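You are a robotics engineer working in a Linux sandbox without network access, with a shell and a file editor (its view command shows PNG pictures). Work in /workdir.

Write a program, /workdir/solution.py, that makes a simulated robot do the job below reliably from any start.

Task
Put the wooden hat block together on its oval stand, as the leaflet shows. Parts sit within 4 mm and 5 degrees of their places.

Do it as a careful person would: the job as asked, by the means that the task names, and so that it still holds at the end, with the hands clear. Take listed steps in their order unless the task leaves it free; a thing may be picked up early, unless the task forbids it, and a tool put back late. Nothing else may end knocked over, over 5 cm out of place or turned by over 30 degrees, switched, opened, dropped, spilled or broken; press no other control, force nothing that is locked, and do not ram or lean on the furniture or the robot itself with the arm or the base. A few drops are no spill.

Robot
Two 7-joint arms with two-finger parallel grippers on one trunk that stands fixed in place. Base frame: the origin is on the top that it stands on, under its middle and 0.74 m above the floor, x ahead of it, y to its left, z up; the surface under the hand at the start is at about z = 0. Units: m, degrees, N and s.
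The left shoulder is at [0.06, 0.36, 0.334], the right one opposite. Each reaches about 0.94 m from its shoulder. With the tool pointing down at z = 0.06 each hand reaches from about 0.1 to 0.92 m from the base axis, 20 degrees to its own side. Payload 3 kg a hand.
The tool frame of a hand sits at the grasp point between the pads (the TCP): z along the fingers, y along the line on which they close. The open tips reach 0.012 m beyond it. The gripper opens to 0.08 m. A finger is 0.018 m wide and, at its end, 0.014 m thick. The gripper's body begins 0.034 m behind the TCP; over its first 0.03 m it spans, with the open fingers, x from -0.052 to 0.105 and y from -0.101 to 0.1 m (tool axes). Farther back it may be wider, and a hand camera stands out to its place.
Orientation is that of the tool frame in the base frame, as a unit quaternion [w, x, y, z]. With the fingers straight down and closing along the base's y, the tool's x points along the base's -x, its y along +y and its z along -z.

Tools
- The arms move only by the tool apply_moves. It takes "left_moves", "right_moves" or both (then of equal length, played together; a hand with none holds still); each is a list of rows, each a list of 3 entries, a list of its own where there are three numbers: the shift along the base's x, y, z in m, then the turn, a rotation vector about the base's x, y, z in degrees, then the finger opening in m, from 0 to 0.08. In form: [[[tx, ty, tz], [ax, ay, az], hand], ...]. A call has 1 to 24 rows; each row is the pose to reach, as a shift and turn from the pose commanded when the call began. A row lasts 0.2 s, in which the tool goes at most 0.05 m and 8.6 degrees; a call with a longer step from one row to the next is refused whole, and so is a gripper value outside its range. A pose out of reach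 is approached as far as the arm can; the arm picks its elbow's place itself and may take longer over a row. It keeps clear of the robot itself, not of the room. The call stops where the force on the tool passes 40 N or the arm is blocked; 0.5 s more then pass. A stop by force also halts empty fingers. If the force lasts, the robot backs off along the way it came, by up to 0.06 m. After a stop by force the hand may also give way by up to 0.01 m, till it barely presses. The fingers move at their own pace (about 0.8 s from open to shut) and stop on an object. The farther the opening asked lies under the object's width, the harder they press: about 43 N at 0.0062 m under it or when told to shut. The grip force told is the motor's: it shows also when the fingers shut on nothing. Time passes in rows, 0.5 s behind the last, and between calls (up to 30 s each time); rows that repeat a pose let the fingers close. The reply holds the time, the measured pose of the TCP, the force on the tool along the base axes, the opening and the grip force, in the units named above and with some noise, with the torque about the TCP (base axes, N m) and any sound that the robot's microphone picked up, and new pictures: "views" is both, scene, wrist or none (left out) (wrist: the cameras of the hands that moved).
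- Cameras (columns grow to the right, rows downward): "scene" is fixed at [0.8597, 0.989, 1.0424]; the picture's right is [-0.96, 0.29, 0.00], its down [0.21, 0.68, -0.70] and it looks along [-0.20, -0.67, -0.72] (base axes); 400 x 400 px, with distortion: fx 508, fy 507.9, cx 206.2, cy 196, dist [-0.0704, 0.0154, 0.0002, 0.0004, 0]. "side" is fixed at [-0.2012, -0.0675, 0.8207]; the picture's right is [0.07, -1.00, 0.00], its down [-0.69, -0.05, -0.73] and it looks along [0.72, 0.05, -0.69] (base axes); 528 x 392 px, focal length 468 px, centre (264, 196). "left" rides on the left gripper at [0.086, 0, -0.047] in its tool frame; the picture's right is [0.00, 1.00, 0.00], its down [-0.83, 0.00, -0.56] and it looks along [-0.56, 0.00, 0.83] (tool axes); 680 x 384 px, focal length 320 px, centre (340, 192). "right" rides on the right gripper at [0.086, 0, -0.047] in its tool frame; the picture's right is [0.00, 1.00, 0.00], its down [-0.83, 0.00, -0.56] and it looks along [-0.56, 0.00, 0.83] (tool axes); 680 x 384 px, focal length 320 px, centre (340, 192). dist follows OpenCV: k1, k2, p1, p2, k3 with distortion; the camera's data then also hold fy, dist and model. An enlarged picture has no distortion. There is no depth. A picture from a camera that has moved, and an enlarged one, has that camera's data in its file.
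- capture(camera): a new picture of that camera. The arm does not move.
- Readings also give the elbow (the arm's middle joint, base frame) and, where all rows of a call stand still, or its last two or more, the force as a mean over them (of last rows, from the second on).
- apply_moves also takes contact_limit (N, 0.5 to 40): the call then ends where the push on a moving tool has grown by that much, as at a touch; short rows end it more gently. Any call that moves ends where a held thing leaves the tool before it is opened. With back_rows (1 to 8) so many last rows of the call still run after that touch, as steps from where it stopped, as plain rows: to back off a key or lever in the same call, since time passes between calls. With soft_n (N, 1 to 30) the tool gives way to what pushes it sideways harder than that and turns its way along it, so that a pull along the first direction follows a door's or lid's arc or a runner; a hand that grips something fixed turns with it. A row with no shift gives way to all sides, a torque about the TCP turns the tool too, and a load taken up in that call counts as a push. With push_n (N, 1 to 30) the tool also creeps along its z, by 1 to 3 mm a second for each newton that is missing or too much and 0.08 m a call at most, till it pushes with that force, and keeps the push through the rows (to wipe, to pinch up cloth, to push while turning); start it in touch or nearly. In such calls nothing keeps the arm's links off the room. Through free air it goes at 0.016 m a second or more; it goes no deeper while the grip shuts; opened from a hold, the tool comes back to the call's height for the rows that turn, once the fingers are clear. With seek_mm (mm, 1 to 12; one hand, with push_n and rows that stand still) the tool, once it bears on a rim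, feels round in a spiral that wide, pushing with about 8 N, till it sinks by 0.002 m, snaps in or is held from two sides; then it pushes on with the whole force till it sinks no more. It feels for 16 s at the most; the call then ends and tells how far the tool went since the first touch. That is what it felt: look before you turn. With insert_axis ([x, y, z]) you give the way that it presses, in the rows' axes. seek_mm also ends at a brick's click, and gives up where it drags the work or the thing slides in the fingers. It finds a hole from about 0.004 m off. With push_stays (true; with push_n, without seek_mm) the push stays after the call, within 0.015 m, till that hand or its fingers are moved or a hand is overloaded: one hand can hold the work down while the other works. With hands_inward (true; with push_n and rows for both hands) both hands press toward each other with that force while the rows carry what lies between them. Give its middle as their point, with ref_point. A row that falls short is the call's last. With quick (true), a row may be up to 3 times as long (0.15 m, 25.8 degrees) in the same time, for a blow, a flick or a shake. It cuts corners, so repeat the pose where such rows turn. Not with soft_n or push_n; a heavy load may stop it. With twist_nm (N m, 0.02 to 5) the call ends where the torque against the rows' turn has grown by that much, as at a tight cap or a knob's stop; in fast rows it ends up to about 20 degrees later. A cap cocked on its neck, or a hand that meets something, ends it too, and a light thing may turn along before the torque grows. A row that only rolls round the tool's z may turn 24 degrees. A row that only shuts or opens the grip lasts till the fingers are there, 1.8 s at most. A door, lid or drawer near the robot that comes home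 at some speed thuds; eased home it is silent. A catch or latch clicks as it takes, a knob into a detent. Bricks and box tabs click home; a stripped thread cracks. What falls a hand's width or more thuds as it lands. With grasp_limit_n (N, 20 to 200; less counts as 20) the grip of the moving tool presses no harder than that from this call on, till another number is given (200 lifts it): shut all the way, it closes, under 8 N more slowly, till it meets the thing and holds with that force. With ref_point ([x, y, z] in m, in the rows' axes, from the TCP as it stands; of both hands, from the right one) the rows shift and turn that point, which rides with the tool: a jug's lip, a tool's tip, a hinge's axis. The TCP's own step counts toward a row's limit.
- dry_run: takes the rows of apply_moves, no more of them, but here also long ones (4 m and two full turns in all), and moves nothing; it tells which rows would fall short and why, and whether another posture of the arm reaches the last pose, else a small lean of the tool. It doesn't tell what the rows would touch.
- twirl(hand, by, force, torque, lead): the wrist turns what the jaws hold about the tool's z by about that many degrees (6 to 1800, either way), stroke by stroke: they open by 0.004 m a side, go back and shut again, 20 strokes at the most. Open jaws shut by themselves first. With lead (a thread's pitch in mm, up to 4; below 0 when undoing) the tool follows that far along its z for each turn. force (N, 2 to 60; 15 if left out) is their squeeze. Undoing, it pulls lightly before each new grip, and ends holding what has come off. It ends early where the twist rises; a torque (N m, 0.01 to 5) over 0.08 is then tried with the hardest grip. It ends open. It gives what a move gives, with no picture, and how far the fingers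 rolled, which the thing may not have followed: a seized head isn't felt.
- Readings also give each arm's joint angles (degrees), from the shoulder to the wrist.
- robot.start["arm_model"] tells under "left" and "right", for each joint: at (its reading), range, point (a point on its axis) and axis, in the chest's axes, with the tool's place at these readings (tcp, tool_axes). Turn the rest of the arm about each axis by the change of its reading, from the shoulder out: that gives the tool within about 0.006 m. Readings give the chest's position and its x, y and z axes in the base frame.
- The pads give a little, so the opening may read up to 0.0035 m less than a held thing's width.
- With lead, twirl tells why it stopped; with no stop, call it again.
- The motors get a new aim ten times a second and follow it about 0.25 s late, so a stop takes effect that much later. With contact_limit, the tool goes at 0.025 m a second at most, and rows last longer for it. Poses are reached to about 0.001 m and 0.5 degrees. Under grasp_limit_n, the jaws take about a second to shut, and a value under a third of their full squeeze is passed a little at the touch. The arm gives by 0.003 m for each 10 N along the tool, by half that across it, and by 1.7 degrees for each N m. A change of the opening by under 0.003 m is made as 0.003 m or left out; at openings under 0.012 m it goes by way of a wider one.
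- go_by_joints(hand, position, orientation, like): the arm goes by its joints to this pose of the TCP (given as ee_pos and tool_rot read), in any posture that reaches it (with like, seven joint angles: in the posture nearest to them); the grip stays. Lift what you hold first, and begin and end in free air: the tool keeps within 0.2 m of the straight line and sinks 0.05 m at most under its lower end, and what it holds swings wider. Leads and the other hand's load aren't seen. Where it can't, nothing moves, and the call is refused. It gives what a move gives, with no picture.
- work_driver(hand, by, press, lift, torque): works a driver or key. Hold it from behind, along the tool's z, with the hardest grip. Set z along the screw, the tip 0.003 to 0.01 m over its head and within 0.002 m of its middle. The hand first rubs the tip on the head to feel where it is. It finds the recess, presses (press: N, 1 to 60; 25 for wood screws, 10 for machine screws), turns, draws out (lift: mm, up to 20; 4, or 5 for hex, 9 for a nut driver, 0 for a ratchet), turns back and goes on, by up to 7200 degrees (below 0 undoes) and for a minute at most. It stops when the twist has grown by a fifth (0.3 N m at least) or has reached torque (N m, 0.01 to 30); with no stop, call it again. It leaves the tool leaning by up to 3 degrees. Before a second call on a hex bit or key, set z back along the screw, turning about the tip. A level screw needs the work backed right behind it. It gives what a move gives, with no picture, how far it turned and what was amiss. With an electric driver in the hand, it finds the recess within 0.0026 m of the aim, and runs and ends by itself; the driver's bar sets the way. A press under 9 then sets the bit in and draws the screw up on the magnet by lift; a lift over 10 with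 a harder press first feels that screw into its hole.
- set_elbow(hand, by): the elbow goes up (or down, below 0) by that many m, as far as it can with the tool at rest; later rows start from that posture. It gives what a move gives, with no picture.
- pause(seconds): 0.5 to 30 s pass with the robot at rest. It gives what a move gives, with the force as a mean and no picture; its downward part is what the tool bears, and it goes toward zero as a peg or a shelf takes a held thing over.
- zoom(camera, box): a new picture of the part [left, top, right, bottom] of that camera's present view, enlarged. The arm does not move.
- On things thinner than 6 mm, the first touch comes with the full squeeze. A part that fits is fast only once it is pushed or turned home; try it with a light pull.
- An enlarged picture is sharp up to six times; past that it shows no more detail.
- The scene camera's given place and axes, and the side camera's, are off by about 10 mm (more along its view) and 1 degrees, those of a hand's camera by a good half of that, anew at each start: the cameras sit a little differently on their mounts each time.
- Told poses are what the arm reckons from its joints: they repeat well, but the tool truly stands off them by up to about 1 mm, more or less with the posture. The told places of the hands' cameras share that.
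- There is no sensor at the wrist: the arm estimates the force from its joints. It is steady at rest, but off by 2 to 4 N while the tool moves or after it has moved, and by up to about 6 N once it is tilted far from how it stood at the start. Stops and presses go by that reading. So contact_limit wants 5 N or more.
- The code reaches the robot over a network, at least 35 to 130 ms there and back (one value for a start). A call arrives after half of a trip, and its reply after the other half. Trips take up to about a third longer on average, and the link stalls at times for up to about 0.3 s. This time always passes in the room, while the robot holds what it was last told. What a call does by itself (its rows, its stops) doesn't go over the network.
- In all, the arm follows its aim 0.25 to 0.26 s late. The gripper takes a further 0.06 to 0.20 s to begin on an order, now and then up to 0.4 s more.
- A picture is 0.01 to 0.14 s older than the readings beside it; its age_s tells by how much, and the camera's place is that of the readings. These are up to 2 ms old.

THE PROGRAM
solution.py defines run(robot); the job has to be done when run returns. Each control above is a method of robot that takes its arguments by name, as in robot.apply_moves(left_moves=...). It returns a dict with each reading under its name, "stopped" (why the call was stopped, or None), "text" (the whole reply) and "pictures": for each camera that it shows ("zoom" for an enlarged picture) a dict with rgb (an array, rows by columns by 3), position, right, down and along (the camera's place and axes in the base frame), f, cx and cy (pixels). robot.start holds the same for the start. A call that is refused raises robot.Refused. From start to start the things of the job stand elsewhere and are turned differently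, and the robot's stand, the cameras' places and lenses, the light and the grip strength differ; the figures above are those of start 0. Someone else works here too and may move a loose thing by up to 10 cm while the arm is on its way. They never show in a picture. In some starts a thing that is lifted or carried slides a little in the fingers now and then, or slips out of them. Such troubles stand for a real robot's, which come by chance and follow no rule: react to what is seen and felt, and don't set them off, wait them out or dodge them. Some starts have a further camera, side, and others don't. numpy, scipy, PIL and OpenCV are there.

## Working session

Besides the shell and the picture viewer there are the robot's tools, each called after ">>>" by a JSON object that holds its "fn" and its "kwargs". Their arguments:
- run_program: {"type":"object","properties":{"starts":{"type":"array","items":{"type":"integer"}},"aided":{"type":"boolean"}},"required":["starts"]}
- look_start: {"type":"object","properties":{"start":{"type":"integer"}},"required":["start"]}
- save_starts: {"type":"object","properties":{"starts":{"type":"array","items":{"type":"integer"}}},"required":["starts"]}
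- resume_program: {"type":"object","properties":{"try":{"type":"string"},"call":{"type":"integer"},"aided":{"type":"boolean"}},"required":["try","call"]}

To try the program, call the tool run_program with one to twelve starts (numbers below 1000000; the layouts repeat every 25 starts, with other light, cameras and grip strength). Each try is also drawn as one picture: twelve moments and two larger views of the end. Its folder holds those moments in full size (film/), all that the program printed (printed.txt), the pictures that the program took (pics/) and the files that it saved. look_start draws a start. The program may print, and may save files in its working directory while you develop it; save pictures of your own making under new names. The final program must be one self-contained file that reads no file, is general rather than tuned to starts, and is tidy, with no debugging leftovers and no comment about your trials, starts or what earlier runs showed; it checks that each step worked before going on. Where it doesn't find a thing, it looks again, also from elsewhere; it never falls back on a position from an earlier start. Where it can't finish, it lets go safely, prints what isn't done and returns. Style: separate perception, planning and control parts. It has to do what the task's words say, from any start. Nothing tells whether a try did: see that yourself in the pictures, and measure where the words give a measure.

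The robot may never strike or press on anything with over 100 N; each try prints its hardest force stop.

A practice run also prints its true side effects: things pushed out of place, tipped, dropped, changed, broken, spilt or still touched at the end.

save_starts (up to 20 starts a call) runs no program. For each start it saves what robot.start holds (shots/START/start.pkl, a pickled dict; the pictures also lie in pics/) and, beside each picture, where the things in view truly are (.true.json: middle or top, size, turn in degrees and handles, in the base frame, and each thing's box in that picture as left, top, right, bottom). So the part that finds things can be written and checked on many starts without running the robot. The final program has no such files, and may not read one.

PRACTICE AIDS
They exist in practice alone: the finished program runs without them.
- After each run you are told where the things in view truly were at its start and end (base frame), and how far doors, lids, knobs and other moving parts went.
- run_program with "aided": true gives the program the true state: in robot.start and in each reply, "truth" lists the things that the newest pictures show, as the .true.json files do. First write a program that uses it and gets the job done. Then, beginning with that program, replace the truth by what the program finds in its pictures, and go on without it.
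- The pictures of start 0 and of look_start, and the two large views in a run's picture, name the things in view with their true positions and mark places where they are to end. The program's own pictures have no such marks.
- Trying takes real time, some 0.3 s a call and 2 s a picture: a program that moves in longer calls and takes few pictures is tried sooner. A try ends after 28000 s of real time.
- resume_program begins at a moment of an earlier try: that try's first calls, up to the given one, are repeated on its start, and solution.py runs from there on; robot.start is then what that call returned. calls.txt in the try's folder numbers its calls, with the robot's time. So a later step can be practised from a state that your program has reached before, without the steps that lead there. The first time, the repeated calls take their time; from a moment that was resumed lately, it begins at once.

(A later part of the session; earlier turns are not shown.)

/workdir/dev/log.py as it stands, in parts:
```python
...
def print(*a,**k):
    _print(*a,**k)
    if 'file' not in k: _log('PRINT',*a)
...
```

```bash
cd /workdir; cat src/a_geometry.py src/b_models.py
```

```text
import heapq
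import itertools
from collections import Counter
from dataclasses import dataclass
from functools import cached_property

import cv2
import numpy as np
from scipy.linalg import block_diag
from scipy.spatial import ConvexHull, cKDTree
from scipy.spatial.transform import Rotation

# ======================================================================================
# Geometry: poses are 4 x 4 matrices, lengths are in metres and angles in degrees
# ======================================================================================

X, Y, Z = np.eye(3)


def unit(v):
    v = np.asarray(v, float)
    return v / np.maximum(np.linalg.norm(v, axis=-1, keepdims=True), 1e-12)


def pose(position=(0, 0, 0), rotation=None):
    T = np.eye(4)
    T[:3, 3] = position
    if rotation is not None:
        T[:3, :3] = rotation
    return T


def turn(axis, degrees):
    return pose(rotation=cv2.Rodrigues(np.radians(degrees) * unit(axis))[0])


def inverse(T):
    return pose(-T[:3, :3].T @ T[:3, 3], T[:3, :3].T)


def apply(T, points):
    return np.asarray(points) @ T[:3, :3].T + T[:3, 3]


def shifted(T, shift):
    return pose(shift) @ T


def spun(T, centre, degrees, axis=Z):
    """T turned about an axis through the centre."""
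    return pose(centre) @ turn(axis, degrees) @ pose(-centre) @ T


def nudged(T, twist):
    """T shifted by twist[:3] and turned about its own origin by twist[3:] (radians)."""
    return pose(T[:3, 3] + twist[:3], cv2.Rodrigues(np.asarray(twist[3:], float))[0] @ T[:3, :3])


def twist_between(A, B):
    """The twist that nudges A into B."""
    return np.r_[B[:3, 3] - A[:3, 3], Rotation.from_matrix(B[:3, :3] @ A[:3, :3].T).as_rotvec()]


def gap_between(A, B):
    """Distance and angle from one pose to another."""
    twist = twist_between(A, B)
    return np.linalg.norm(twist[:3]), np.degrees(np.linalg.norm(twist[3:]))


def between(A, B, share):
    return nudged(A, share * twist_between(A, B))


def angle_between(a, b):
    return np.degrees(np.arccos(np.clip(unit(a) @ unit(b), -1, 1)))


def heading(v):
    return np.degrees(np.arctan2(v[1], v[0]))


def box_corners(low, high):
    return np.array(list(itertools.product(*zip(low, high))), float)


def passes_within(eye, points, centre, radius):
    """Which of the lines from the eye to the points come that near to the centre."""
    rays = points - eye
    reach = np.clip(rays @ (centre - eye) / (rays * rays).sum(1), 0, 1)
    return np.linalg.norm(eye + reach[:, None] * rays - centre, axis=1) < radius


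class Solid:
    """A convex body, kept as its corners and its faces' planes."""

    def __init__(self, points):
        self.hull = ConvexHull(points)
        self.corners = self.hull.points[self.hull.vertices]
        planes = self.hull.equations
        self.planes = planes[np.unique(planes.round(4), axis=0, return_index=True)[1]]
        self.centre = (self.corners.min(0) + self.corners.max(0)) / 2
        self.radius = np.linalg.norm(self.corners - self.centre, axis=1).max()

    def distance(self, points):
        """How far outside the points lie at least; below zero inside."""
        return (points @ self.planes[:, :3].T + self.planes[:, 3]).max(-1)

    def _crossing(self, origins, rays, grow=0.0):
        """At what share of each ray from its origin it enters the body, and at what it leaves."""
        height = origins @ self.planes[:, :3].T + self.planes[:, 3] - grow
        rate = rays @ self.planes[:, :3].T
        crossing = -height / np.where(np.abs(rate) < 1e-12, 1e-12, rate)
        return np.where(rate <= -1e-12, crossing, -np.inf).max(1), np.where(rate > -1e-12, crossing, np.inf).min(1)

    def entry(self, points, direction):
        """How far the points can go in that direction till the first one touches the body."""
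        enter, leave = self._crossing(points, direction)
        return enter[enter < leave].min(initial=np.inf)

    def hides(self, eye, points, grow=0.0):
        """Which of the sight lines from the eye to the points pass through the body."""
        near = passes_within(eye, points, self.centre, self.radius + max(2 * grow, 0))
        hidden = np.zeros(len(points), bool)
        if near.any():
            enter, leave = self._crossing(eye, points[near] - eye, grow)
            hidden[near] = np.maximum(enter, 0) < np.minimum(leave, 1)
        return hidden

    def skin(self, spacing):
        """Points all over the surface, about that far apart."""
        points = []
        for a, b, c in self.hull.points[self.hull.simplices]:
            n = int(np.ceil(max(np.linalg.norm(b - a), np.linalg.norm(c - a), np.linalg.norm(c - b)) / spacing * 1.5))
            i, j = np.nonzero(np.add.outer(np.arange(n + 1), np.arange(n + 1)) <= n)
            points.append(a + np.outer(i / n, b - a) + np.outer(j / n, c - a))
        return thinned(np.vstack([self.corners] + points), spacing)


def thinned(points, spacing):
    return points[np.sort(np.unique(np.round(points / spacing), axis=0, return_index=True)[1])]



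# ======================================================================================
# Models: the things of the job and the robot
# ======================================================================================

class Shape:
    """A rigid thing, as convex solids that block and hide, and as edges that can be seen.

    A loft is a stack of closed rings; a mark is a line on a face, with that face's normal.
    """

    def __init__(self, name, lofts, marks=(), rings_per_solid=None, marks_only=False):
        self.name = name
        edges = [] if marks_only else [self._loft_edges(np.array(loft, float)) for loft in lofts]
        for line, normal in marks:
            edges.append((np.stack([line[:-1], line[1:]], 1), np.tile(normal, (len(line) - 1, 2, 1))))
        self.ends, self.normals = (np.concatenate(column) for column in zip(*edges))
        bend = (self.normals[:, 0] * self.normals[:, 1]).sum(1)
        self.sharp = bend < 0.6
        self.sharp[len(bend) - sum(len(line) - 1 for line, _ in marks):] = True
        self.solids = []
        for loft in lofts:
            step = rings_per_solid or len(loft)
            self.solids += [Solid(np.vstack(loft[i:i + step + 1])) for i in range(0, len(loft) - 1, step)]
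        self.corners = np.vstack([solid.corners for solid in self.solids])
        self.core = np.array([solid.corners.mean(0) for solid in self.solids])
        self.low, self.high = self.corners.min(0), self.corners.max(0)
        self.middle = (self.low + self.high) / 2

    @staticmethod
    def _loft_edges(rings):
        beside = np.roll(rings, -1, 1)
        centres = rings.mean(1, keepdims=True)
        faces = unit(np.cross(beside[1:] - rings[:-1], rings[1:] - beside[:-1]))
        faces *= np.sign((faces * (rings[:-1] - centres[:-1])).sum())
        caps = unit(np.cross(rings - centres, beside - centres).sum(1, keepdims=True))
        caps *= np.sign((caps[0] * (centres[1] - centres[0])).sum())
        layers = np.concatenate([np.broadcast_to(-caps[:1], rings[:1].shape), faces,
                                 np.broadcast_to(caps[-1:], rings[:1].shape)])
        ends = [np.stack([rings[:-1], rings[1:]], 2), np.stack([rings, beside], 2)]
        normals = [np.stack([faces, np.roll(faces, 1, 1)], 2), np.stack([layers[:-1], layers[1:]], 2)]
        return tuple(np.concatenate([a.reshape(-1, 2, 3) for a in pair]) for pair in (ends, normals))

    def distance(self, points):
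        return np.min([solid.distance(points) for solid in self.solids], 0)

    def hides(self, eye, points, grow):
        hidden = np.zeros(len(points), bool)
        if passes_within(eye, points, self.middle, np.linalg.norm(self.high - self.middle)).any():
            for solid in self.solids:
                hidden |= solid.hides(eye, points, grow)
        return hidden

    @cached_property
    def skin(self):
        return thinned(np.vstack([solid.skin(0.01) for solid in self.solids]), 0.008)


def arc(a, b, z, angles):
    return np.c_[a * np.cos(angles), b * np.sin(angles), np.full(len(angles), z)]


def oval(a, b, z, count):
    return arc(a, b, z, np.arange(count) * 2 * np.pi / count)


def oblong(a, b, z):
    return np.array([[a, b, z], [-a, b, z], [-a, -b, z], [a, -b, z]])


def closed(ring):
    return np.vstack([ring, ring[:1]])


BOARD_TOP = 0.011
STAND_TOP = 0.0158
PEG = np.array([0.0635, 0.0784, 0.0])
PEG_TOP = 0.0377
BRIM_TOP = 0.030
BRIM_INSIDE = (0.0906, 0.0757)
BRIM_OUTSIDE = (0.1326, 0.1176)
CROWN_TOP = 0.1037
SLOT = (0.036, 0.025)
KNOB_RADIUS = 0.011

# Where each part's origin, the middle of its foot, lies on the stand.
SEATS = {"brim half": np.array([0.066, 0, 0]), "long crown piece": np.array([0, 0.05, 0]),
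         "short crown piece": np.array([0.063, 0, 0]), "key piece": np.zeros(3)}


def crown_levels():
    """Half axes and height of the crown's oval, from its foot up over its shoulder."""
    shoulder = np.linspace(0, np.pi / 2, 8)
    return [(0.0899, 0.0748, 0.0)] + [(0.05 + 0.0399 * c, 0.0361 + 0.0387 * c, CROWN_TOP - 0.0336 * (1 - s))
                                      for c, s in zip(np.cos(shoulder), np.sin(shoulder))]


def long_shape():
    rings = [arc(a, b, z, np.pi / 2 + np.arccos(SLOT[1] / b) * np.linspace(-1, 1, 21)) for a, b, z in crown_levels()]
    return Shape("long crown piece", [np.array(rings) - SEATS["long crown piece"]])


def short_shape():
    rings = [np.vstack([[SLOT[0], -SLOT[1], z], arc(a, b, z, np.arcsin(SLOT[1] / b) * np.linspace(-1, 1, 9)),
                        [SLOT[0], SLOT[1], z]]) for a, b, z in crown_levels()]
    return Shape("short crown piece", [np.array(rings) - SEATS["short crown piece"]])


def key_shape():
    block = [oblong(SLOT[0] - 0.002, SLOT[1] - 0.002, 0), oblong(*SLOT, 0.005), oblong(*SLOT, CROWN_TOP)]
    knob = [oval(r, r, z, 20) for r, z in ((KNOB_RADIUS, 0.111), (KNOB_RADIUS, 0.122), (KNOB_RADIUS - 0.002, 0.124))]
    return Shape("key piece", [block, knob])


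def brim_shape():
    (ia, ib), (oa, ob) = BRIM_INSIDE, BRIM_OUTSIDE
    section = [(ia, ib, 0), (oa, ob, 0.0007), (oa, ob, 0.0116), (ia + 0.002, ib + 0.002, BRIM_TOP), (ia, ib, 0.028)]
    rings = np.stack([arc(*corner, np.linspace(-np.pi / 2, np.pi / 2, 49)) for corner in section], 1)
    holes = []
    for side in (-1, 1):
        normal = unit(Z + 0.46 * unit([0.48, 0.88 * side, 0]))
        rim = closed(oval(0.0044, 0.0044, 0, 12))
        rim[:, 2] = 0.0232 - rim @ normal / normal[2]
        holes.append((rim + PEG * [1, side, 1] - SEATS["brim half"], normal))
    return Shape("brim half", [rings - SEATS["brim half"]], holes, rings_per_solid=4)


def stand_shape():
    plate = [oval(0.1367, 0.1217, z, 72) for z in (0.0018, STAND_TOP)]
    peg = np.array([oval(r, r, z, 12) for r, z in ((0.004, STAND_TOP), (0.004, PEG_TOP - 0.004), (0.002, PEG_TOP))])
    return Shape("stand", [plate] + [peg + PEG * [i, j, 1] for i in (-1, 1) for j in (-1, 1)])


def board_shape():
    felt = closed(oblong(0.4044, 0.1494, BOARD_TOP))
    return Shape("board", [[oblong(0.41, 0.155, z) for z in (0, BOARD_TOP)]], [(felt, Z)], marks_only=True)


# The leaflet's leaning page, and the ovals printed on it: middle and half axes.
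PAGE = pose((0.0955, 0, 0)) @ turn(Y, 63) @ turn(Z, 90)
PRINTED_OVALS = ((0.1257, 0.0673, 0.058, 0.0528), (-0.0255, 0.063, 0.0685, 0.042), (-0.1506, 0.193, 0.0455, 0.0252))


def printed_ovals(scale=1.0):
    return [apply(PAGE, scale * oval(a, b, 0, 24) + [u, v, 0]) for u, v, a, b in PRINTED_OVALS]


def leaflet_shape():
    ends = [[(0.0955, y, 0), (-0.0393, y, 0.2646), (-0.0965, y, 0)] for y in (-0.21, 0.21)]
    plan, hat, stand = printed_ovals()
    lines = [closed(plan), closed(printed_ovals(0.625)[0]), hat[12:], closed(stand)]
    return Shape("leaflet", [ends], [(line, PAGE[:3, 2]) for line in lines], marks_only=True)


BOARD, STAND, LEAFLET = board_shape(), stand_shape(), leaflet_shape()
BRIM, LONG, SHORT, KEY = brim_shape(), long_shape(), short_shape(), key_shape()
LEAFLET_ORDER = (BRIM, BRIM, LONG, LONG, SHORT, SHORT, KEY)

HANDS = ("left", "right")
FULL_OPENING = 0.08
CAMERA_ON_TOOL = pose((0.086, 0, -0.047)) @ turn(Y, -34.25) @ turn(Z, 90)
MAST = Solid(box_corners((-0.1, -0.06, 0), (0.03, 0.06, 0.9)))


def other(hand):
    return HANDS[hand == "left"]


class Gripper:
    """The gripper's surface in the tool frame, as one cloud of points for each convex piece."""

    FINGER = Solid([(x * half, y, z) for x in (-1, 1) for half, thick, z in
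                    ((0.009, 0.0145, 0.012), (0.0105, 0.027, -0.021), (0.0105, 0.027, -0.034))
                    for y in (0, thick)]).skin(0.004)
    BODY = [Solid(corners).skin(0.009) for corners in (
        np.vstack([oblong(0.02, 0.1, -0.034), oblong(0.032, 0.103, -0.06), oblong(0.032, 0.103, -0.1)]),
        box_corners((-0.052, -0.02, -0.075), (-0.03, 0.02, -0.04)),
        box_corners((0.07, -0.016, -0.078), (0.115, 0.016, -0.036)),
        box_corners((0.03, -0.01, -0.1), (0.09, 0.01, -0.06)))]

    @classmethod
    def fingers(cls, opening):
        return [(cls.FINGER + opening / 2 * Y) * [1, side, 1] for side in (-1, 1)]

    @classmethod
    def points(cls, opening):
        return np.vstack(cls.fingers(opening) + cls.BODY)


class Chain:
    """The kinematics of one arm. Every method works on many postures at once."""

    EASY = np.array([0.0, -10.0, 0.0, 130.0, 0.0, 62.0, 0.0])
    RADII = np.array([0.09, 0.072, 0.08, 0.065, 0.058])
    BALL = 1.12 * unit([p for p in itertools.product((-1, 0, 1), repeat=3) if any(p)])

    def __init__(self, model, chest):
        self.zero = np.array(model["at"])
        self.low, self.high = np.array(model["range"]).T
        self.points = apply(chest, model["point"])
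        self.axes = unit(model["axis"]) @ chest[:3, :3].T
        self.tool = chest @ pose(model["tcp"], Rotation.from_matrix(np.array(model["tool_axes"]).T).as_matrix())
        self.shoulder = self.points[0]

    def forward(self, q):
        """The joints' points and axes and the tool's pose."""
        angles = np.radians(np.atleast_2d(q) - self.zero)
        T = np.tile(np.eye(4), (len(angles), 1, 1))
        points, axes = np.empty((2, len(angles), 7, 3))
        for j, (point, axis) in enumerate(zip(self.points, self.axes)):
            points[:, j] = T[:, :3, :3] @ point + T[:, :3, 3]
            axes[:, j] = T[:, :3, :3] @ axis
            K = np.cross(np.eye(3), axis)
            a = angles[:, j, None, None]
            step = np.zeros_like(T)
            step[:, :3, :3] = np.eye(3) + np.sin(a) * K + (1 - np.cos(a)) * (K @ K)
            step[:, :3, 3] = point - step[:, :3, :3] @ point
            step[:, 3, 3] = 1
            T = T @ step
        return points, axes, T @ self.tool

    def links(self, q):
        """Both ends of each link, and the tool's pose."""
        points, _, T = self.forward(q)
        shoulder, upper, elbow, wrist = points[:, 0], points[:, 2], points[:, 3], points[:, 4]
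        tcp, axis = T[:, :3, 3], T[:, :3, 2]
        ends = [(shoulder * [1, 1, 0], shoulder), (shoulder, upper), (elbow + 0.13 * (upper - shoulder), wrist),
                (wrist, tcp - 0.207 * axis), (tcp - 0.22 * axis, tcp - 0.14 * axis)]
        return np.array(ends).transpose(2, 0, 1, 3), T

    def balls(self, q):
        """Centres and radii of balls that cover the moving links."""
        ends = self.links(q)[0][:, 1:]
        return np.linspace(ends[:, :, 0], ends[:, :, 1], 6, axis=2).reshape(len(ends), -1, 3), np.repeat(self.RADII[1:], 6)

    def clouds(self, q, opening):
        """The arm with its gripper in one posture, as a cloud of points for each convex piece."""
        (ends,), (T,) = self.links(q)
        return ([(pair[:, None] + radius * self.BALL).reshape(-1, 3) for pair, radius in zip(ends, self.RADII)]
                + [apply(T, cloud) for cloud in Gripper.fingers(opening) + Gripper.BODY])

    def follow(self, q, goals, rounds=12, ease=0.0):
        """Postures near q that reach the goals, and whether they do."""
        goals = np.reshape(goals, (-1, 4, 4))
        q = np.array(np.broadcast_to(q, (len(goals), 7)), float)
        for left in range(rounds, -1, -1):
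            points, axes, T = self.forward(q)
            spin = Rotation.from_matrix(goals[:, :3, :3] @ T[:, :3, :3].transpose(0, 2, 1)).as_rotvec()
            error = np.c_[goals[:, :3, 3] - T[:, :3, 3], 0.3 * spin]
            if not left:
                return q, np.linalg.norm(error, axis=1) < 0.002
            J = np.concatenate([np.cross(axes, T[:, None, :3, 3] - points), 0.3 * axes], 2)
            pull = np.radians(self.EASY - q) * [0, 0.5, 1, 0, 0.3, 0, 0] * ease * (left > 3)
            error = error - np.einsum("nji,nj->ni", J, pull)
            step = pull + (J @ np.linalg.solve(J.transpose(0, 2, 1) @ J + 2e-4 * np.eye(6), error[..., None]))[..., 0]
            step /= np.maximum(1, np.abs(step).max(1, keepdims=True) / 0.5)
            q = np.clip(q + np.degrees(step), self.low + 2, self.high - 2)

    def postures(self, goals):
        """For each goal the easy, elbow-up posture, and whether it reaches."""
        goals = np.reshape(goals, (-1, 4, 4))
        q = np.tile(self.EASY, (len(goals), 1))
        reach = goals[:, :3, 3] - 0.2 * goals[:, :3, 2] - self.shoulder
        ahead = self.forward(self.EASY)[2][0, :3, 3] - self.shoulder
        q[:, 0] = np.degrees(np.arctan2(reach[:, 1], reach[:, 0]) - np.arctan2(ahead[1], ahead[0])) * self.axes[0, 2]
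        _, axes, T = self.forward(q)
        quats = Rotation.from_matrix(goals[:, :3, :3] @ T[:, :3, :3].transpose(0, 2, 1)).as_quat()
        roll = np.degrees(2 * np.arctan2((quats[:, :3] * axes[:, 6]).sum(1), quats[:, 3]))
        middle = (self.low[6] + self.high[6]) / 2
        q[:, 6] = (roll - middle + 180) % 360 - 180 + middle
        return self.follow(q, goals, rounds=22, ease=0.4)

    def strain(self, q):
        """Zero for postures well inside the joints' ranges, one at a limit or with the arm stretched out."""
        room = np.minimum(q - self.low - [0, 0, 0, 25, 0, 0, 0], self.high - q)
        return np.clip(1 - room / [30, 20, 30, 20, 30, 25, 35], 0, None).max(-1)
```

```bash
cd /workdir; cat src/c_perception.py
```

```text
# ======================================================================================
# Perception: the models' edges are fitted to the pictures, along with the cameras' mounts
# ======================================================================================

def spread(shift, tilt, rise=None, spin=None):
    """The covariance of a pose that is unsure by so many metres and degrees."""
    return np.diag(np.r_[shift, shift, shift if rise is None else rise,
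                         np.radians([tilt, tilt, tilt if spin is None else spin])] ** 2)


@dataclass(eq=False)
class Estimate:
    """A pose that pictures can correct: of a thing, or the error of a camera. None while it is unknown."""
    shape: Shape = None
    pose: np.ndarray = None
    flat: bool = False


class View:
    """A picture of a hand camera, with the robot's own image marked."""

    def __init__(self, picture, mount, robot_clouds):
        self.f, self.centre = picture["f"], np.array([picture["cx"], picture["cy"]]) - 0.5
        axes = Rotation.from_matrix(np.c_[picture["right"], picture["down"], picture["along"]])
        self.told = pose(picture["position"], axes.as_matrix())
        self.mount, self.error = mount, Estimate(pose=np.eye(4))
        self.rgb = cv2.GaussianBlur(np.float32(picture["rgb"]) / 255, (0, 0), 0.7)
        self.levels = {0.5: cv2.cvtColor(self.rgb, cv2.COLOR_RGB2Lab) * np.float32([1, 1.3, 1.3])}
        self.size = np.array(self.rgb.shape[1::-1])
        self.clear = np.zeros(self.rgb.shape[:2], np.float32)
        self.clear[3:-3, 3:-3] = 1
        for cloud in robot_clouds:
            local = apply(inverse(self.pose), cloud)
            local = local[local[:, 2] > 0.04]
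            if len(local) > 2:
                outline = cv2.convexHull(np.int32(self.pixels(local)))
                cv2.fillConvexPoly(self.clear, outline, 0)
                cv2.polylines(self.clear, [outline], True, 0, int(min(0.008 * self.f / local[:, 2].mean(), 200)) + 1)

    @property
    def pose(self):
        return self.told @ self.mount.pose @ self.error.pose

    def blurred(self, pace):
        """The picture in Lab colours, smooth enough to be sampled every so many pixels."""
        if pace not in self.levels:
            self.levels[pace] = cv2.GaussianBlur(self.levels[0.5], (0, 0), 1.4 * np.sqrt(pace ** 2 - 0.25))
        return self.levels[pace]

    def pixels(self, local):
        return local[..., :2] / np.maximum(local[..., 2:], 1e-3) * self.f + self.centre

    def project(self, points):
        return self.pixels(apply(inverse(self.pose), points))

    @staticmethod
    def sample(image, pixels, how=cv2.INTER_LINEAR):
        grid = np.float32(pixels).reshape(len(pixels), -1, 2)
        return cv2.remap(image, grid, None, how).reshape(pixels.shape[:-1] + image.shape[2:])

    def shows(self, pixels):
        return self.sample(self.clear, pixels, cv2.INTER_NEAREST) > 0


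@dataclass
class Sighting:
    """Points on a thing's edges, and where the nearest edges of one picture lie."""
    view: View
    thing: Estimate
    points: np.ndarray
    across: np.ndarray
    found: np.ndarray
    weights: np.ndarray
    reach: float
    slack: np.ndarray

    def misses(self):
        return ((self.view.project(apply(self.thing.pose, self.points)) - self.found) * self.across).sum(1)

    def rates(self):
        """How the misses change as the thing, the camera's mount or this one view is nudged."""
        camera, world = self.view.pose, apply(self.thing.pose, self.points)
        local = apply(inverse(camera), world)
        rate = np.c_[self.across, -(self.across * local[:, :2]).sum(1) / local[:, 2]] * self.view.f / local[:, 2:]
        by_camera = -np.c_[rate, np.cross(local, rate)]
        rate = rate @ camera[:3, :3].T
        return {self.thing: np.c_[rate, np.cross(world - self.thing.pose[:3, 3], rate)],
                self.view.mount: by_camera, self.view.error: by_camera}

    def hits(self):
        return self.weights * np.exp(-0.5 * (self.misses() / self.slack) ** 2)


def edge_points(view, thing, others):
    """Points along the outline and the creases that the view should show, with the edges' directions."""
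    shape, eye = thing.shape, view.pose[:3, 3]
    facing = (shape.normals * unit(apply(inverse(thing.pose), eye) - shape.ends.mean(1))[:, None]).sum(2)
    local = apply(inverse(view.pose) @ thing.pose, shape.ends)
    drawn = (facing.prod(1) < 0) | (shape.sharp & (facing.min(1) > 0.12))
    drawn &= local[..., 2].min(1) > 0.025
    ends, runs = shape.ends[drawn], np.diff(view.pixels(local[drawn]), axis=1)[:, 0]
    lengths = np.linalg.norm(runs, axis=1)
    stations = np.arange(2, lengths.sum(), 4 + view.f / 500)
    if not len(stations):
        return np.empty((0, 3)), np.empty((0, 2))
    edge = np.searchsorted(np.cumsum(lengths), stations)
    back = ((np.cumsum(lengths)[edge] - stations) / lengths[edge])[:, None]
    points = ends[edge, 0] * back + ends[edge, 1] * (1 - back)
    world = apply(thing.pose, points)
    seen = np.flatnonzero(view.shows(view.project(world)))
    for blocker in {thing, *others}:
        into = inverse(blocker.pose)
        seen = seen[~blocker.shape.hides(apply(into, eye), apply(into, world[seen]), -0.0006)]
    return points[seen], unit(runs[edge[seen]])


def sight(view, thing, others, reach):
    """Looks for the thing's edges within about so many millimetres of where they should be."""
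    points, along = edge_points(view, thing, others)
    if len(points) < 3:
        return None
    local = apply(inverse(view.pose) @ thing.pose, points)
    pixels, across, per_mm = view.pixels(local), along[:, ::-1] * [1, -1], 0.001 * view.f / local[:, 2]
    reach = np.clip(reach * np.median(per_mm), 2.5, 45)
    pace = 2 ** (max(round(2 * np.log2(reach / 7)), -2) / 2)
    offsets = np.arange(-reach - 3 * pace, reach + 3.1 * pace, pace)
    line = pixels[:, None] + offsets[:, None] * across[:, None]
    image = view.blurred(pace)
    profile = sum(view.sample(image, line + k * along[:, None], cv2.INTER_CUBIC) for k in (-2, -1, 0, 1, 2)) / 5
    change = profile[:, 2:] - profile[:, :-2]
    slope = np.linalg.norm(change, axis=2) * view.shows(line[:, 1:-1])
    before, at, after, offsets = slope[:, :-2], slope[:, 1:-1], slope[:, 2:], offsets[2:-2]
    merit = np.minimum(at, 24 * pace) * (at >= before) * (at > after) * (before * after > 0)
    merit = merit * np.exp(-0.5 * (offsets / (0.7 * reach)) ** 2)
    if thing.shape is BOARD:
        # The felt is darker inward; the table's edge, which may run right beside it, is darker outward.
        merit *= change[:, 1:-1, 0] < 0
    best = np.arange(len(points)), merit.argmax(1)
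    vertex = 0.5 * (before[best] - after[best]) / np.minimum(before[best] - 2 * at[best] + after[best], -1e-6)
    found = pixels + (offsets[best[1]] + pace * np.clip(vertex, -0.5, 0.5))[:, None] * across
    weights = np.clip((at[best] - 1.2) / 4, 0, 1) * (merit[best] > 0)
    return Sighting(view, thing, points, across, found, weights, reach, np.hypot(1, 0.55 * per_mm))


def sight_all(views, things, others, reach):
    return [s for view in views for thing in things if (s := sight(view, thing, others, reach))]


def adjust(estimates, information, views, things, others, reaches):
    """Moves the estimates till the things' edges lie on those of the pictures; returns what is then known."""
    priors = [estimate.pose for estimate in estimates]
    slots = {estimate: 6 * i + np.arange(6) for i, estimate in enumerate(estimates)}
    for reach in reaches:
        sightings = sight_all(views, things, others, reach)
        for _ in range(2):
            known = information.copy()
            pull = information @ np.concatenate([twist_between(p, e.pose) for p, e in zip(priors, estimates)])
            for s in sightings:
                misses, rates = s.misses(), {e: rate for e, rate in s.rates().items() if e in slots}
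                where, J = np.concatenate([slots[e] for e in rates]), np.hstack(list(rates.values()))
                blur = np.maximum(s.reach / 2.5, 0.9 * s.slack)
                weights = s.weights / (1 + (misses / blur) ** 2) ** 2 / np.maximum(blur, 1.2 * s.slack) ** 2
                known[np.ix_(where, where)] += J.T @ (J * weights[:, None])
                pull[where] += J.T @ (weights * misses)
            for estimate, twist in zip(estimates, np.linalg.solve(known, -pull).reshape(-1, 6)):
                estimate.pose = nudged(estimate.pose, twist)
    return known


def support(views, thing, others):
    """How many points of the thing's edges the views should show, and the share that they do.

    Where it touches other parts, their edges would show as well, so its remaining edges have to bear it out.
    """
    sightings = sight_all(views, [thing], others, 2)
    if not sightings:
        return 0, 0.0
    hits = np.concatenate([s.hits() for s in sightings])
    points = apply(thing.pose, np.vstack([s.points for s in sightings]))
    own = np.ones(len(hits), bool)
    for part in others:
        if part is not thing and part.shape in LEAFLET_ORDER:
            own &= part.shape.distance(apply(inverse(part.pose), points)) > 0.004
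    return len(hits), min(hits.mean(), (hits[own].sum() + 3) / (own.sum() + 3) + 0.1)
```

```bash
cd /workdir; cat src/c_search.py; awk 'length>120 {print FILENAME": "FNR": "length}' src/*.py | wc -l
```

```text
# ======================================================================================
# Perception: searching the table for the things, and keeping track of them
# ======================================================================================

def tints(view):
    """How yellow and how red each pixel is, whatever its brightness."""
    red, green, blue = np.log(view.rgb + 0.02).transpose(2, 0, 1)
    return np.dstack([(red + green) / 2 - blue, red - green])


def table_tint(views):
    """The commonest tint among the brighter pixels."""
    bright = np.vstack([tints(v)[(v.clear > 0) & (v.rgb[..., 1] > np.median(v.rgb[..., 1])) & (v.rgb[..., 0] < 0.97)]
                        for v in views])
    counts, edges = np.histogram(bright[:, 0], 60, (-0.15, 0.45))
    peak = edges[np.convolve(counts, np.ones(3), "same").argmax()] + 0.005
    return np.median(bright[np.abs(bright[:, 0] - peak) < 0.02], 0)


def colour_masks(view, table):
    yellow, red = (tints(view) - table).transpose(2, 0, 1)
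    wood = ((yellow > 0.09) | (red > 0.12)) & (yellow < 0.72)
    dark = wood & (red > 0.7 * yellow)
    felt = (yellow < -0.07) & (yellow > -0.25)
    board = cv2.morphologyEx(np.uint8(wood | felt), cv2.MORPH_CLOSE, np.ones((5, 5))) > 0
    return {"pale": wood & ~dark, "dark": dark, "wood": wood, "board": board, "table": ~wood & (yellow > -0.06),
            "unsure": wood | (view.rgb[..., 0] > 0.97)}


class Volume:
    """The space over the table, in cells, and the colours that the pictures show along the lines through them."""

    CELL = 0.006
    LOW = np.array([-0.1, -0.9, 0.002])
    COUNTS = (185, 300, 34)

    def __init__(self, views):
        self.views = views
        tables = {mount: table_tint([v for v in views if v.mount is mount]) for mount in {v.mount for v in views}}
        self.masks = [colour_masks(view, tables[view.mount]) for view in views]

    def seen_through(self, view, image):
        """For each cell, the value of the image's pixel that looks through it."""
        camera = inverse(view.pose)
        lens = np.c_[np.eye(3)[:, :2] * view.f, [*view.centre, 1]]
        layers = []
        for level in range(self.COUNTS[2]):
            origin = apply(camera, self.LOW + level * self.CELL * Z)
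            warp = lens @ np.c_[self.CELL * camera[:3, [1, 0]], origin]
            layers.append(cv2.warpPerspective(image, warp, self.COUNTS[1::-1], flags=cv2.INTER_NEAREST | cv2.WARP_INVERSE_MAP))
        return np.array(layers)

    def evidence(self, colour, known=()):
        """From -1 to 1: how well the pictures agree that a cell has the colour and isn't a known thing."""
        votes, seen = np.zeros((2, self.COUNTS[2], *self.COUNTS[:2]), np.int16)
        for view, masks in zip(self.views, self.masks):
            vote = np.int16(np.where(masks[colour], 1, np.where(masks["unsure"], 0, -4)) * view.clear)
            for thing in known:
                for solid in thing.shape.solids:
                    outline = cv2.convexHull(np.int32(view.project(apply(thing.pose, solid.corners)).round()))
                    cv2.fillConvexPoly(vote, outline, 0)
            vote = self.seen_through(view, vote)
            votes += vote
            seen += vote != 0
        return np.clip(votes / np.float32(seen + 1), -1, 1).transpose(1, 2, 0).copy()

    @cached_property
    def table_top(self):
        """Which columns of cells stand on the table."""
        bare = cv2.morphologyEx(np.uint8(self.evidence("table")[..., 0] > 0.3), cv2.MORPH_OPEN, np.ones((5, 5)))
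        patches = [c for c in cv2.findContours(bare, cv2.RETR_EXTERNAL, cv2.CHAIN_APPROX_SIMPLE)[0]
                   if cv2.contourArea(c) * self.CELL ** 2 > 0.01]
        if not patches:
            return np.ones(bare.shape, bool)
        return cv2.fillConvexPoly(0 * bare, cv2.convexHull(np.vstack(patches)), 1) > 0

    def table(self):
        """The space over and under the table."""
        outline = np.argwhere(self.table_top) * self.CELL + self.LOW[:2]
        return Solid(np.vstack([np.c_[outline, np.full(len(outline), z)] for z in (-1, 1)]))

    def index(self, points):
        return np.round(points / self.CELL).astype(int) @ [self.COUNTS[1] * self.COUNTS[2], self.COUNTS[2], 1]


class Pattern:
    """Points that have a thing's colour and points round it that haven't, and the ways it can rest.

    Colour alone can't tell a pose from its twins, which are turned about the vertical by so many degrees.
    """

    def __init__(self, shape, colour, downs=(-Z,), twins=(0,), yaws=range(0, 360, 10), points=None):
        self.shape, self.colour, self.twins, self.yaws = shape, colour, twins, yaws
        self.inside, self.outside = (p[::len(p) // 120 + 1] for p in points or self._filling(shape))
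        self.anchor = self.inside[np.linalg.norm(self.inside - self.inside.mean(0), axis=1).argmin()]
        rests = [turn(np.cross(down, -Z) if abs(down[2]) < 1 else X, angle_between(down, -Z)) for down in downs]
        self.rests = [shifted(rest, -apply(rest, shape.corners)[:, 2].min() * Z) for rest in rests]

    @staticmethod
    def _filling(shape):
        points = np.random.default_rng(0).uniform(shape.low - 0.02, shape.high + 0.02, (6000, 3))
        depth = shape.distance(points)
        return points[depth < -0.003], points[(depth > 0.006) & (depth < 0.016) & (points[:, 2] > 0)]

    def _matches(self, volume, evidence, rest):
        """Scores and poses of the best few places for the thing in one way of resting."""
        level = int(round((apply(rest, self.anchor)[2] - volume.LOW[2]) / volume.CELL))
        spots = np.argwhere((evidence[..., level] > 0.25) & volume.table_top)
        spots = spots[::len(spots) // 2500 + 1]
        spots = np.c_[spots, np.full(len(spots), level)] * volume.CELL
        poses = [turn(Z, yaw) @ rest for yaw in self.yaws]

        def mean(T, points):
            offsets = volume.index((points - self.anchor) @ T[:3, :3].T)
            return evidence.take(volume.index(spots)[:, None] + offsets, mode="clip").mean(1)

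        scores = np.array([mean(T, self.inside) - 0.6 * mean(T, self.outside) for T in poses])
        for _ in range(4 if len(spots) else 0):
            yaw, spot = np.unravel_index(scores.argmax(), scores.shape)
            shift = (spots[spot] + volume.LOW - apply(poses[yaw], self.anchor)) * [1, 1, 0]
            yield scores[yaw, spot], shifted(poses[yaw], shift)
            scores[:, np.linalg.norm(spots - spots[spot], axis=1) < 0.04] = -2

    def proposals(self, volume, evidence, floors, thorough):
        """Poses worth fitting: the best few, or the best of each way of resting at each likely place."""
        matches = [(score, i, T) for i, rest in enumerate(self.rests) for floor in floors
                   for score, T in self._matches(volume, evidence, shifted(rest, floor * Z)) if score > 0.2]
        places, chosen = [], {}
        for _, rest, T in sorted(matches, key=lambda match: -match[0]):
            middle = apply(T, self.inside.mean(0))
            near = [i for i, place in enumerate(places) if np.linalg.norm((middle - place)[:2]) < 0.04]
            places += [] if near else [middle]
            chosen.setdefault((near[0] if near else len(places) - 1, rest), (T, middle))
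        kept = [match for (place, _), match in chosen.items() if place < 5] if thorough else list(chosen.values())[:5]
        twins = range(0, 360, 45) if thorough and len(self.twins) > 2 else self.twins
        return [spun(T, middle, yaw) for T, middle in kept for yaw in twins]


def frame_points(a, b):
    """Points along an oblong at about the height of the board."""
    corners = closed(oblong(a, b, 0.009))
    return np.linspace(corners[:-1], corners[1:], 16).reshape(-1, 3)


PATTERNS = {pattern.shape: pattern for pattern in (
    Pattern(BOARD, "board", yaws=range(0, 180, 2), points=(frame_points(0.392, 0.137), frame_points(0.428, 0.173))),
    Pattern(LEAFLET, "wood", yaws=range(0, 360, 3),
            points=(np.vstack(printed_ovals(0.3) + printed_ovals(0.7)), np.vstack(printed_ovals(1.25)))),
    Pattern(STAND, "pale", yaws=range(0, 180, 10)),
    Pattern(BRIM, "dark", (-Z, Z)),
    Pattern(LONG, "pale", (-Z, Y, -Y), twins=(0, 180)),
    Pattern(SHORT, "pale", (-Z, Y, -Y, X, -X), twins=(0, 90, 180, 270)),
    Pattern(KEY, "pale", (-Z, X, Y), twins=(0, 90, 180, 270)))}


@dataclass
class Effort:
    """One round of the search: the heights that things may rest on, and how widely their edges are sought."""
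    floors: list
    thorough: bool
    reaches: tuple


class Scene:
    """Where the things are believed to be, how the cameras sit on the hands, and how sure all that is."""

    ANYHOW = spread(0.01, 8)
    FLAT = spread(0.01, 0.03, rise=0.0003, spin=8)
    RELEASED = spread(0.003, 3)
    SLIDING = spread(0.0003, 0, rise=0, spin=0.15)
    ROCKING = spread(0.0004, 0.3)
    VIEW_ERROR = spread(0.0004, 0.06)
    FLOORS = np.array([0.0, BOARD_TOP, BOARD_TOP + STAND_TOP])
    # Dark wood, whose edges often don't show.
    FAINT = (STAND, BRIM)
    COARSE = (24, 24, 17, 12, 8, 5, 3)
    FINE = (8, 5, 3, 2)
    EFFORTS = (Effort([0.005], False, COARSE), Effort([0.005], True, COARSE),
               Effort([0.005], True, (48, 48, 34) + COARSE), Effort([0.026, 0.045], True, (34,) + COARSE))

    def __init__(self):
        self.mounts = {hand: Estimate(pose=np.eye(4)) for hand in HANDS}
        self.board, self.leaflet, self.stand = Estimate(BOARD), Estimate(LEAFLET), Estimate(STAND)
        self.parts = [Estimate(shape) for shape in LEAFLET_ORDER]
        self.things = [self.board, self.leaflet, self.stand] + self.parts
        self.slots = {e: 6 * i + np.arange(6) for i, e in enumerate(list(self.mounts.values()) + self.things)}
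        self.doubt = block_diag(*[spread(0.006, 0.7)] * len(self.slots))
        self.last_seen, self.table = {}, None

    def found(self):
        return [thing for thing in self.things if thing.pose is not None]

    def missing(self):
        return [thing for thing in self.things if thing.pose is None]

    def assume(self, thing, T, doubt, flat=False):
        """Forgets what was known of a thing's pose, and takes it to be T."""
        thing.pose, thing.flat = T, flat
        self.doubt[self.slots[thing]] = self.doubt[:, self.slots[thing]] = 0
        self.loosen(thing, doubt)

    def adopt(self, thing, guess):
        self.assume(thing, guess.pose, self.FLAT if guess.flat else self.ANYHOW, guess.flat)

    def loosen(self, thing, doubt):
        self.doubt[np.ix_(self.slots[thing], self.slots[thing])] += doubt

    def lose(self, thing):
        thing.pose, self.last_seen[thing] = None, thing.pose

    def was_on_side(self, side):
        """Whether a missing thing was last seen, or might have got to, on that side of the robot."""
        return any(thing not in self.last_seen or self.last_seen[thing][:3, 3] @ side > -0.1 for thing in self.missing())

    @staticmethod
    def in_hand(T, grasp, freedom=1):
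        """The doubt about a held part's pose: it can slide and swing between the pads, and do little else."""
        axes = (T @ grasp)[:3, :3]
        rates = block_diag(axes, axes)
        rates[:3, 3:] = np.cross(axes.T, -T[:3, :3] @ grasp[:3, 3]).T
        loose = freedom * np.r_[0.0025, 0.0005, 0.0025, np.radians([0.8, 3, 0.8])]
        return rates @ np.diag(loose ** 2) @ rates.T

    def correct(self, views, reaches, learn=True):
        """Fits the mounts and all found things to the views."""
        things = self.found()
        estimates = list(self.mounts.values()) + things
        where = np.concatenate([self.slots[e] for e in estimates])
        information = np.linalg.inv(block_diag(self.doubt[np.ix_(where, where)], *[self.VIEW_ERROR] * len(views)))
        known = adjust(estimates + [view.error for view in views], information, views, things, things, reaches)
        if learn:
            self.doubt[np.ix_(where, where)] = np.linalg.inv(known)[:len(where), :len(where)]

    # Keeping track

    def track(self, views, hold=None):
        """Follows the things in new views. One that isn't where it was is fitted anew, or else goes missing."""
        for thing in self.found():
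            self.loosen(thing, self.SLIDING if thing.flat else self.ROCKING)
        self.correct(views, (5, 3, 1.5), learn=False)
        for thing in self.found():
            count, share = support(views, thing, self.found())
            if hold and hold.part is thing:
                if share < 0.85:
                    self._refit_held(views, hold, share)
            elif count > (100 if thing.shape in self.FAINT else 40) and (share < 0.7 or not thing.flat):
                self._refit(views, thing, share)
        self.correct(views, (2, 1.2))

    def _refit(self, views, thing, share):
        last, thing.pose = thing.pose, None
        guesses = [guess for reaches in (self.COARSE, self.FINE) for guess in self._guesses(views, thing.shape, last, reaches)]
        best = max(guesses, key=lambda guess: self._merit(views, guess))
        merit, settles = self._merit(views, best), best.flat and not thing.flat and gap_between(last, best.pose)[0] < 0.004
        thing.pose = last
        if merit > max(0.62, share + (-0.05 if settles else 0.12)):
            self.adopt(thing, best)
        elif share < (0.25 if thing.shape in self.FAINT else 0.36):
            self.lose(thing)

    def _refit_held(self, views, hold, share):
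        part, last, tool = hold.part, hold.part.pose, hold.part.pose @ hold.grasp
        starts = [last] + [shifted(spun(tool @ inverse(hold.planned.pose), tool[:3, 3], swing, tool[:3, 1]), -sunk * Z)
                           for swing in (0, -12, 12, -25, 25) for sunk in (0.002, 0.012)]
        part.pose = None
        guesses = [self._fitted(views, Estimate(part.shape, T), self.in_hand(T, hold.grasp, freedom), reaches)
                   for T in starts for freedom, reaches in ((5, self.COARSE), (2, self.FINE))]
        best = max(guesses, key=lambda guess: self._merit(views, guess))
        better = self._merit(views, best) > max(0.55, share + 0.04)
        part.pose = last
        if better:
            self.assume(part, best.pose, self.in_hand(best.pose, hold.grasp))

    # Searching

    def search(self, views, hints=()):
        """Finds the missing things: the board first, since it shows how the cameras sit. Hints are tried first."""
        hints = [Estimate(thing.shape, T) for thing, T in self.last_seen.items() if thing.pose is None] + list(hints)
        self._accept_best(views, [g for hint in hints for g in self._guesses(views, hint.shape, hint.pose, self.FINE)], 0.68)
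        if self.board.pose is None:
            guesses = self._candidates(Volume(views), [BOARD], self.EFFORTS[0])
            if not guesses:
                return
            self.adopt(self.board, max(guesses, key=lambda guess: self._merit(views, guess)))
            self.correct(views, self.COARSE, learn=False)
        volume = Volume(views) if self.missing() else None
        self.table = self.table or volume.table()
        for effort in self.EFFORTS:
            for shapes in ((STAND, BRIM), (LEAFLET,), (LONG,), (KEY, SHORT)):
                shapes = [shape for shape in shapes if any(thing.shape is shape for thing in self.missing())]
                self._accept_best(views, self._candidates(volume, shapes, effort), 0.6 if LEAFLET in shapes else 0.68)
        self.correct(views, (5, 2))

    def _candidates(self, volume, shapes, effort):
        known = [thing for thing in self.found() if thing is not self.board]
        guesses = []
        for shape in shapes:
            pattern, floors = PATTERNS[shape], [0.0] if shape in (BOARD, LEAFLET) else effort.floors
            for T in pattern.proposals(volume, volume.evidence(pattern.colour, known), floors, effort.thorough):
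                guesses += self._guesses(volume.views, shape, T, effort.reaches)
        return guesses

    def _fitted(self, views, guess, doubt, reaches):
        adjust([guess], np.linalg.inv(doubt), views, [guess], self.found(), reaches)
        return guess

    def _guesses(self, views, shape, T, reaches):
        """A thing of that shape, drawn from T to the pictures' edges; if about upright, also flat on each floor near it."""
        def flat_on(floor, start):
            return Estimate(shape, pose([*start[:2, 3], floor]) @ turn(Z, heading(start[:3, 0])), flat=True)

        if shape in (BOARD, LEAFLET):
            return [self._fitted(views, flat_on(0.0, T), self.FLAT, reaches)]
        free = self._fitted(views, Estimate(shape, T), self.ANYHOW, reaches)
        tilt, offsets = angle_between(free.pose[:3, 2], Z), np.abs(free.pose[2, 3] - self.FLOORS)
        flats = [self._fitted(views, flat_on(floor, free.pose), self.FLAT, self.FINE)
                 for floor in self.FLOORS[offsets < 0.007] if tilt < 8]
        return flats if tilt < 2 and offsets.min() < 0.0028 else [free] + flats

    def _merit(self, views, guess):
        """The share of a guess's edges that the pictures show; nothing where it runs into another thing."""
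        points = apply(guess.pose, np.vstack([guess.shape.skin, guess.shape.core]))
        depths = [thing.shape.distance(apply(inverse(thing.pose), points)).min() for thing in self.found()]
        if min(depths + [points[:, 2].min()]) < -0.005:
            return 0.0
        count, share = support(views, guess, self.found())
        return (share + 0.04 * guess.flat) * count / (count + 10)

    def _accept_best(self, views, guesses, needed):
        """Accepts guesses one by one, the best first, each judged among the things accepted before."""
        while True:
            wanted = {thing.shape: thing for thing in self.missing()}
            merits = {guess: self._merit(views, guess) for guess in guesses if guess.shape in wanted}
            if max(merits.values(), default=0) < needed:
                return
            best = max(merits, key=merits.get)
            guesses = [guess for guess, merit in merits.items() if merit > 0.4 and guess is not best]
            self.adopt(wanted[best.shape], best)
            self.correct(views, (12, 8, 5), learn=False)
22
```

```bash
cd /workdir; awk 'length>120 {print FILENAME":"FNR":"length": "$0}' src/*.py; python -m pyflakes dev/lib.py 2>&1 | head; python - <<'E'
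import ast,re
t=open('/workdir/dev/lib.py').read()
tree=ast.parse(t)
names=set()
for n in ast.walk(tree):
    if isinstance(n,(ast.FunctionDef,ast.ClassDef)): names.add(n.name)
    elif isinstance(n,ast.Name) and isinstance(n.ctx,ast.Store): names.add(n.id)
    elif isinstance(n,ast.Attribute) and isinstance(n.ctx,ast.Store): names.add(n.attr)
    elif isinstance(n,ast.arg): names.add(n.arg)
print([n for n in names if len(re.findall(r'\b'+n+r'\b',t))<2])
E
```

```text
src/b_models.py:235:123:         return np.linspace(ends[:, :, 0], ends[:, :, 1], 6, axis=2).reshape(len(ends), -1, 3), np.repeat(self.RADII[1:], 6)
src/c_search.py:52:127:             layers.append(cv2.warpPerspective(image, warp, self.COUNTS[1::-1], flags=cv2.INTER_NEAREST | cv2.WARP_INVERSE_MAP))
src/c_search.py:215:121:         return any(thing not in self.last_seen or self.last_seen[thing][:3, 3] @ side > -0.1 for thing in self.missing())
src/c_search.py:254:127:         guesses = [guess for reaches in (self.COARSE, self.FINE) for guess in self._guesses(views, thing.shape, last, reaches)]
src/c_search.py:256:123:         merit, settles = self._merit(views, best), best.flat and not thing.flat and gap_between(last, best.pose)[0] < 0.004
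src/c_search.py:281:125:         self._accept_best(views, [g for hint in hints for g in self._guesses(views, hint.shape, hint.pose, self.FINE)], 0.68)
src/c_search.py:310:124:         """A thing of that shape, drawn from T to the pictures' edges; if about upright, also flat on each floor near it."""
src/d_grasps.py:135:125:         return [Estimate(shape, self.scene.stand.pose @ seat.pose) for shape in self.seats for seat in self.free_seats(shape)
src/d_planning.py:91:123:         clouds = self.body.chains[idle].clouds(self.homes[idle], FULL_OPENING) if other_at_home else self.body.clouds(idle)
src/d_planning.py:114:123:             path = np.vstack([np.linspace(a, b, int(np.abs(b - a).max() / 4) + 2) for a, b in zip([start] + route, route)])
src/d_planning.py:251:125:         return [Goal(part.shape, pose(point) @ turn(Z, yaw), on_stand=False) for point in chosen for yaw in range(0, 360, 30)
src/d_planning.py:280:121:         return chain.strain(np.array(postures)).max() if room.clearance(*chain.balls(postures)).min() > 0.008 else np.inf
src/d_planning.py:326:128:         rooms = {(hand, part): self.router.room(hand, (part, *without), other_at_home=True) for hand in HANDS for part in parts}
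src/d_planning.py:356:125:         """The start and other places to lift a part high at, and their risks: far from the goal or near the table's edge."""
src/d_planning.py:364:123:         chain, q, start, room = self.chains[hand], body.joints(hand), body.tool(hand), self.router.room(hand, (hold.part,))
src/d_planning.py:371:128:                     easy = (path for path in lows if self.strain_along(chain, q, [start, *path, *way], room) < self.MOST_STRAIN)
src/d_righting.py:206:122:         reach = min(np.linalg.norm((stroke.result[:3, 3] - chain.shoulder)[:2]) for chain in self.planner.chains.values())
src/e_control.py:75:123:         reply = self.call("go_by_joints", hand=hand, position=T[:3, 3].tolist(), orientation=[w, x, y, z], like=q.tolist())
src/f_job.py:128:127:         """Searches for the missing things from high up: where they were last seen, then everywhere, then from other places."""
src/f_job.py:173:121:         self.move_freely(hand, [self.planner.approach(self.checked_pick(transfer, planned))[1]], contact_limit=self.BUMP)
src/f_job.py:248:122:             beyond = 0 if part.pose is None or part.flat else ahead @ part.pose[:3, 2] * CROWN_TOP + self.SHORT_OF_UPRIGHT
src/f_job.py:310:131:             if all(self.bring(T, press) < slack for T in steps) and self.bring(shifted(end, -slack * Z), self.TOUCH) < 2.2 * slack:
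python3.13: No module named pyflakes
[]
```

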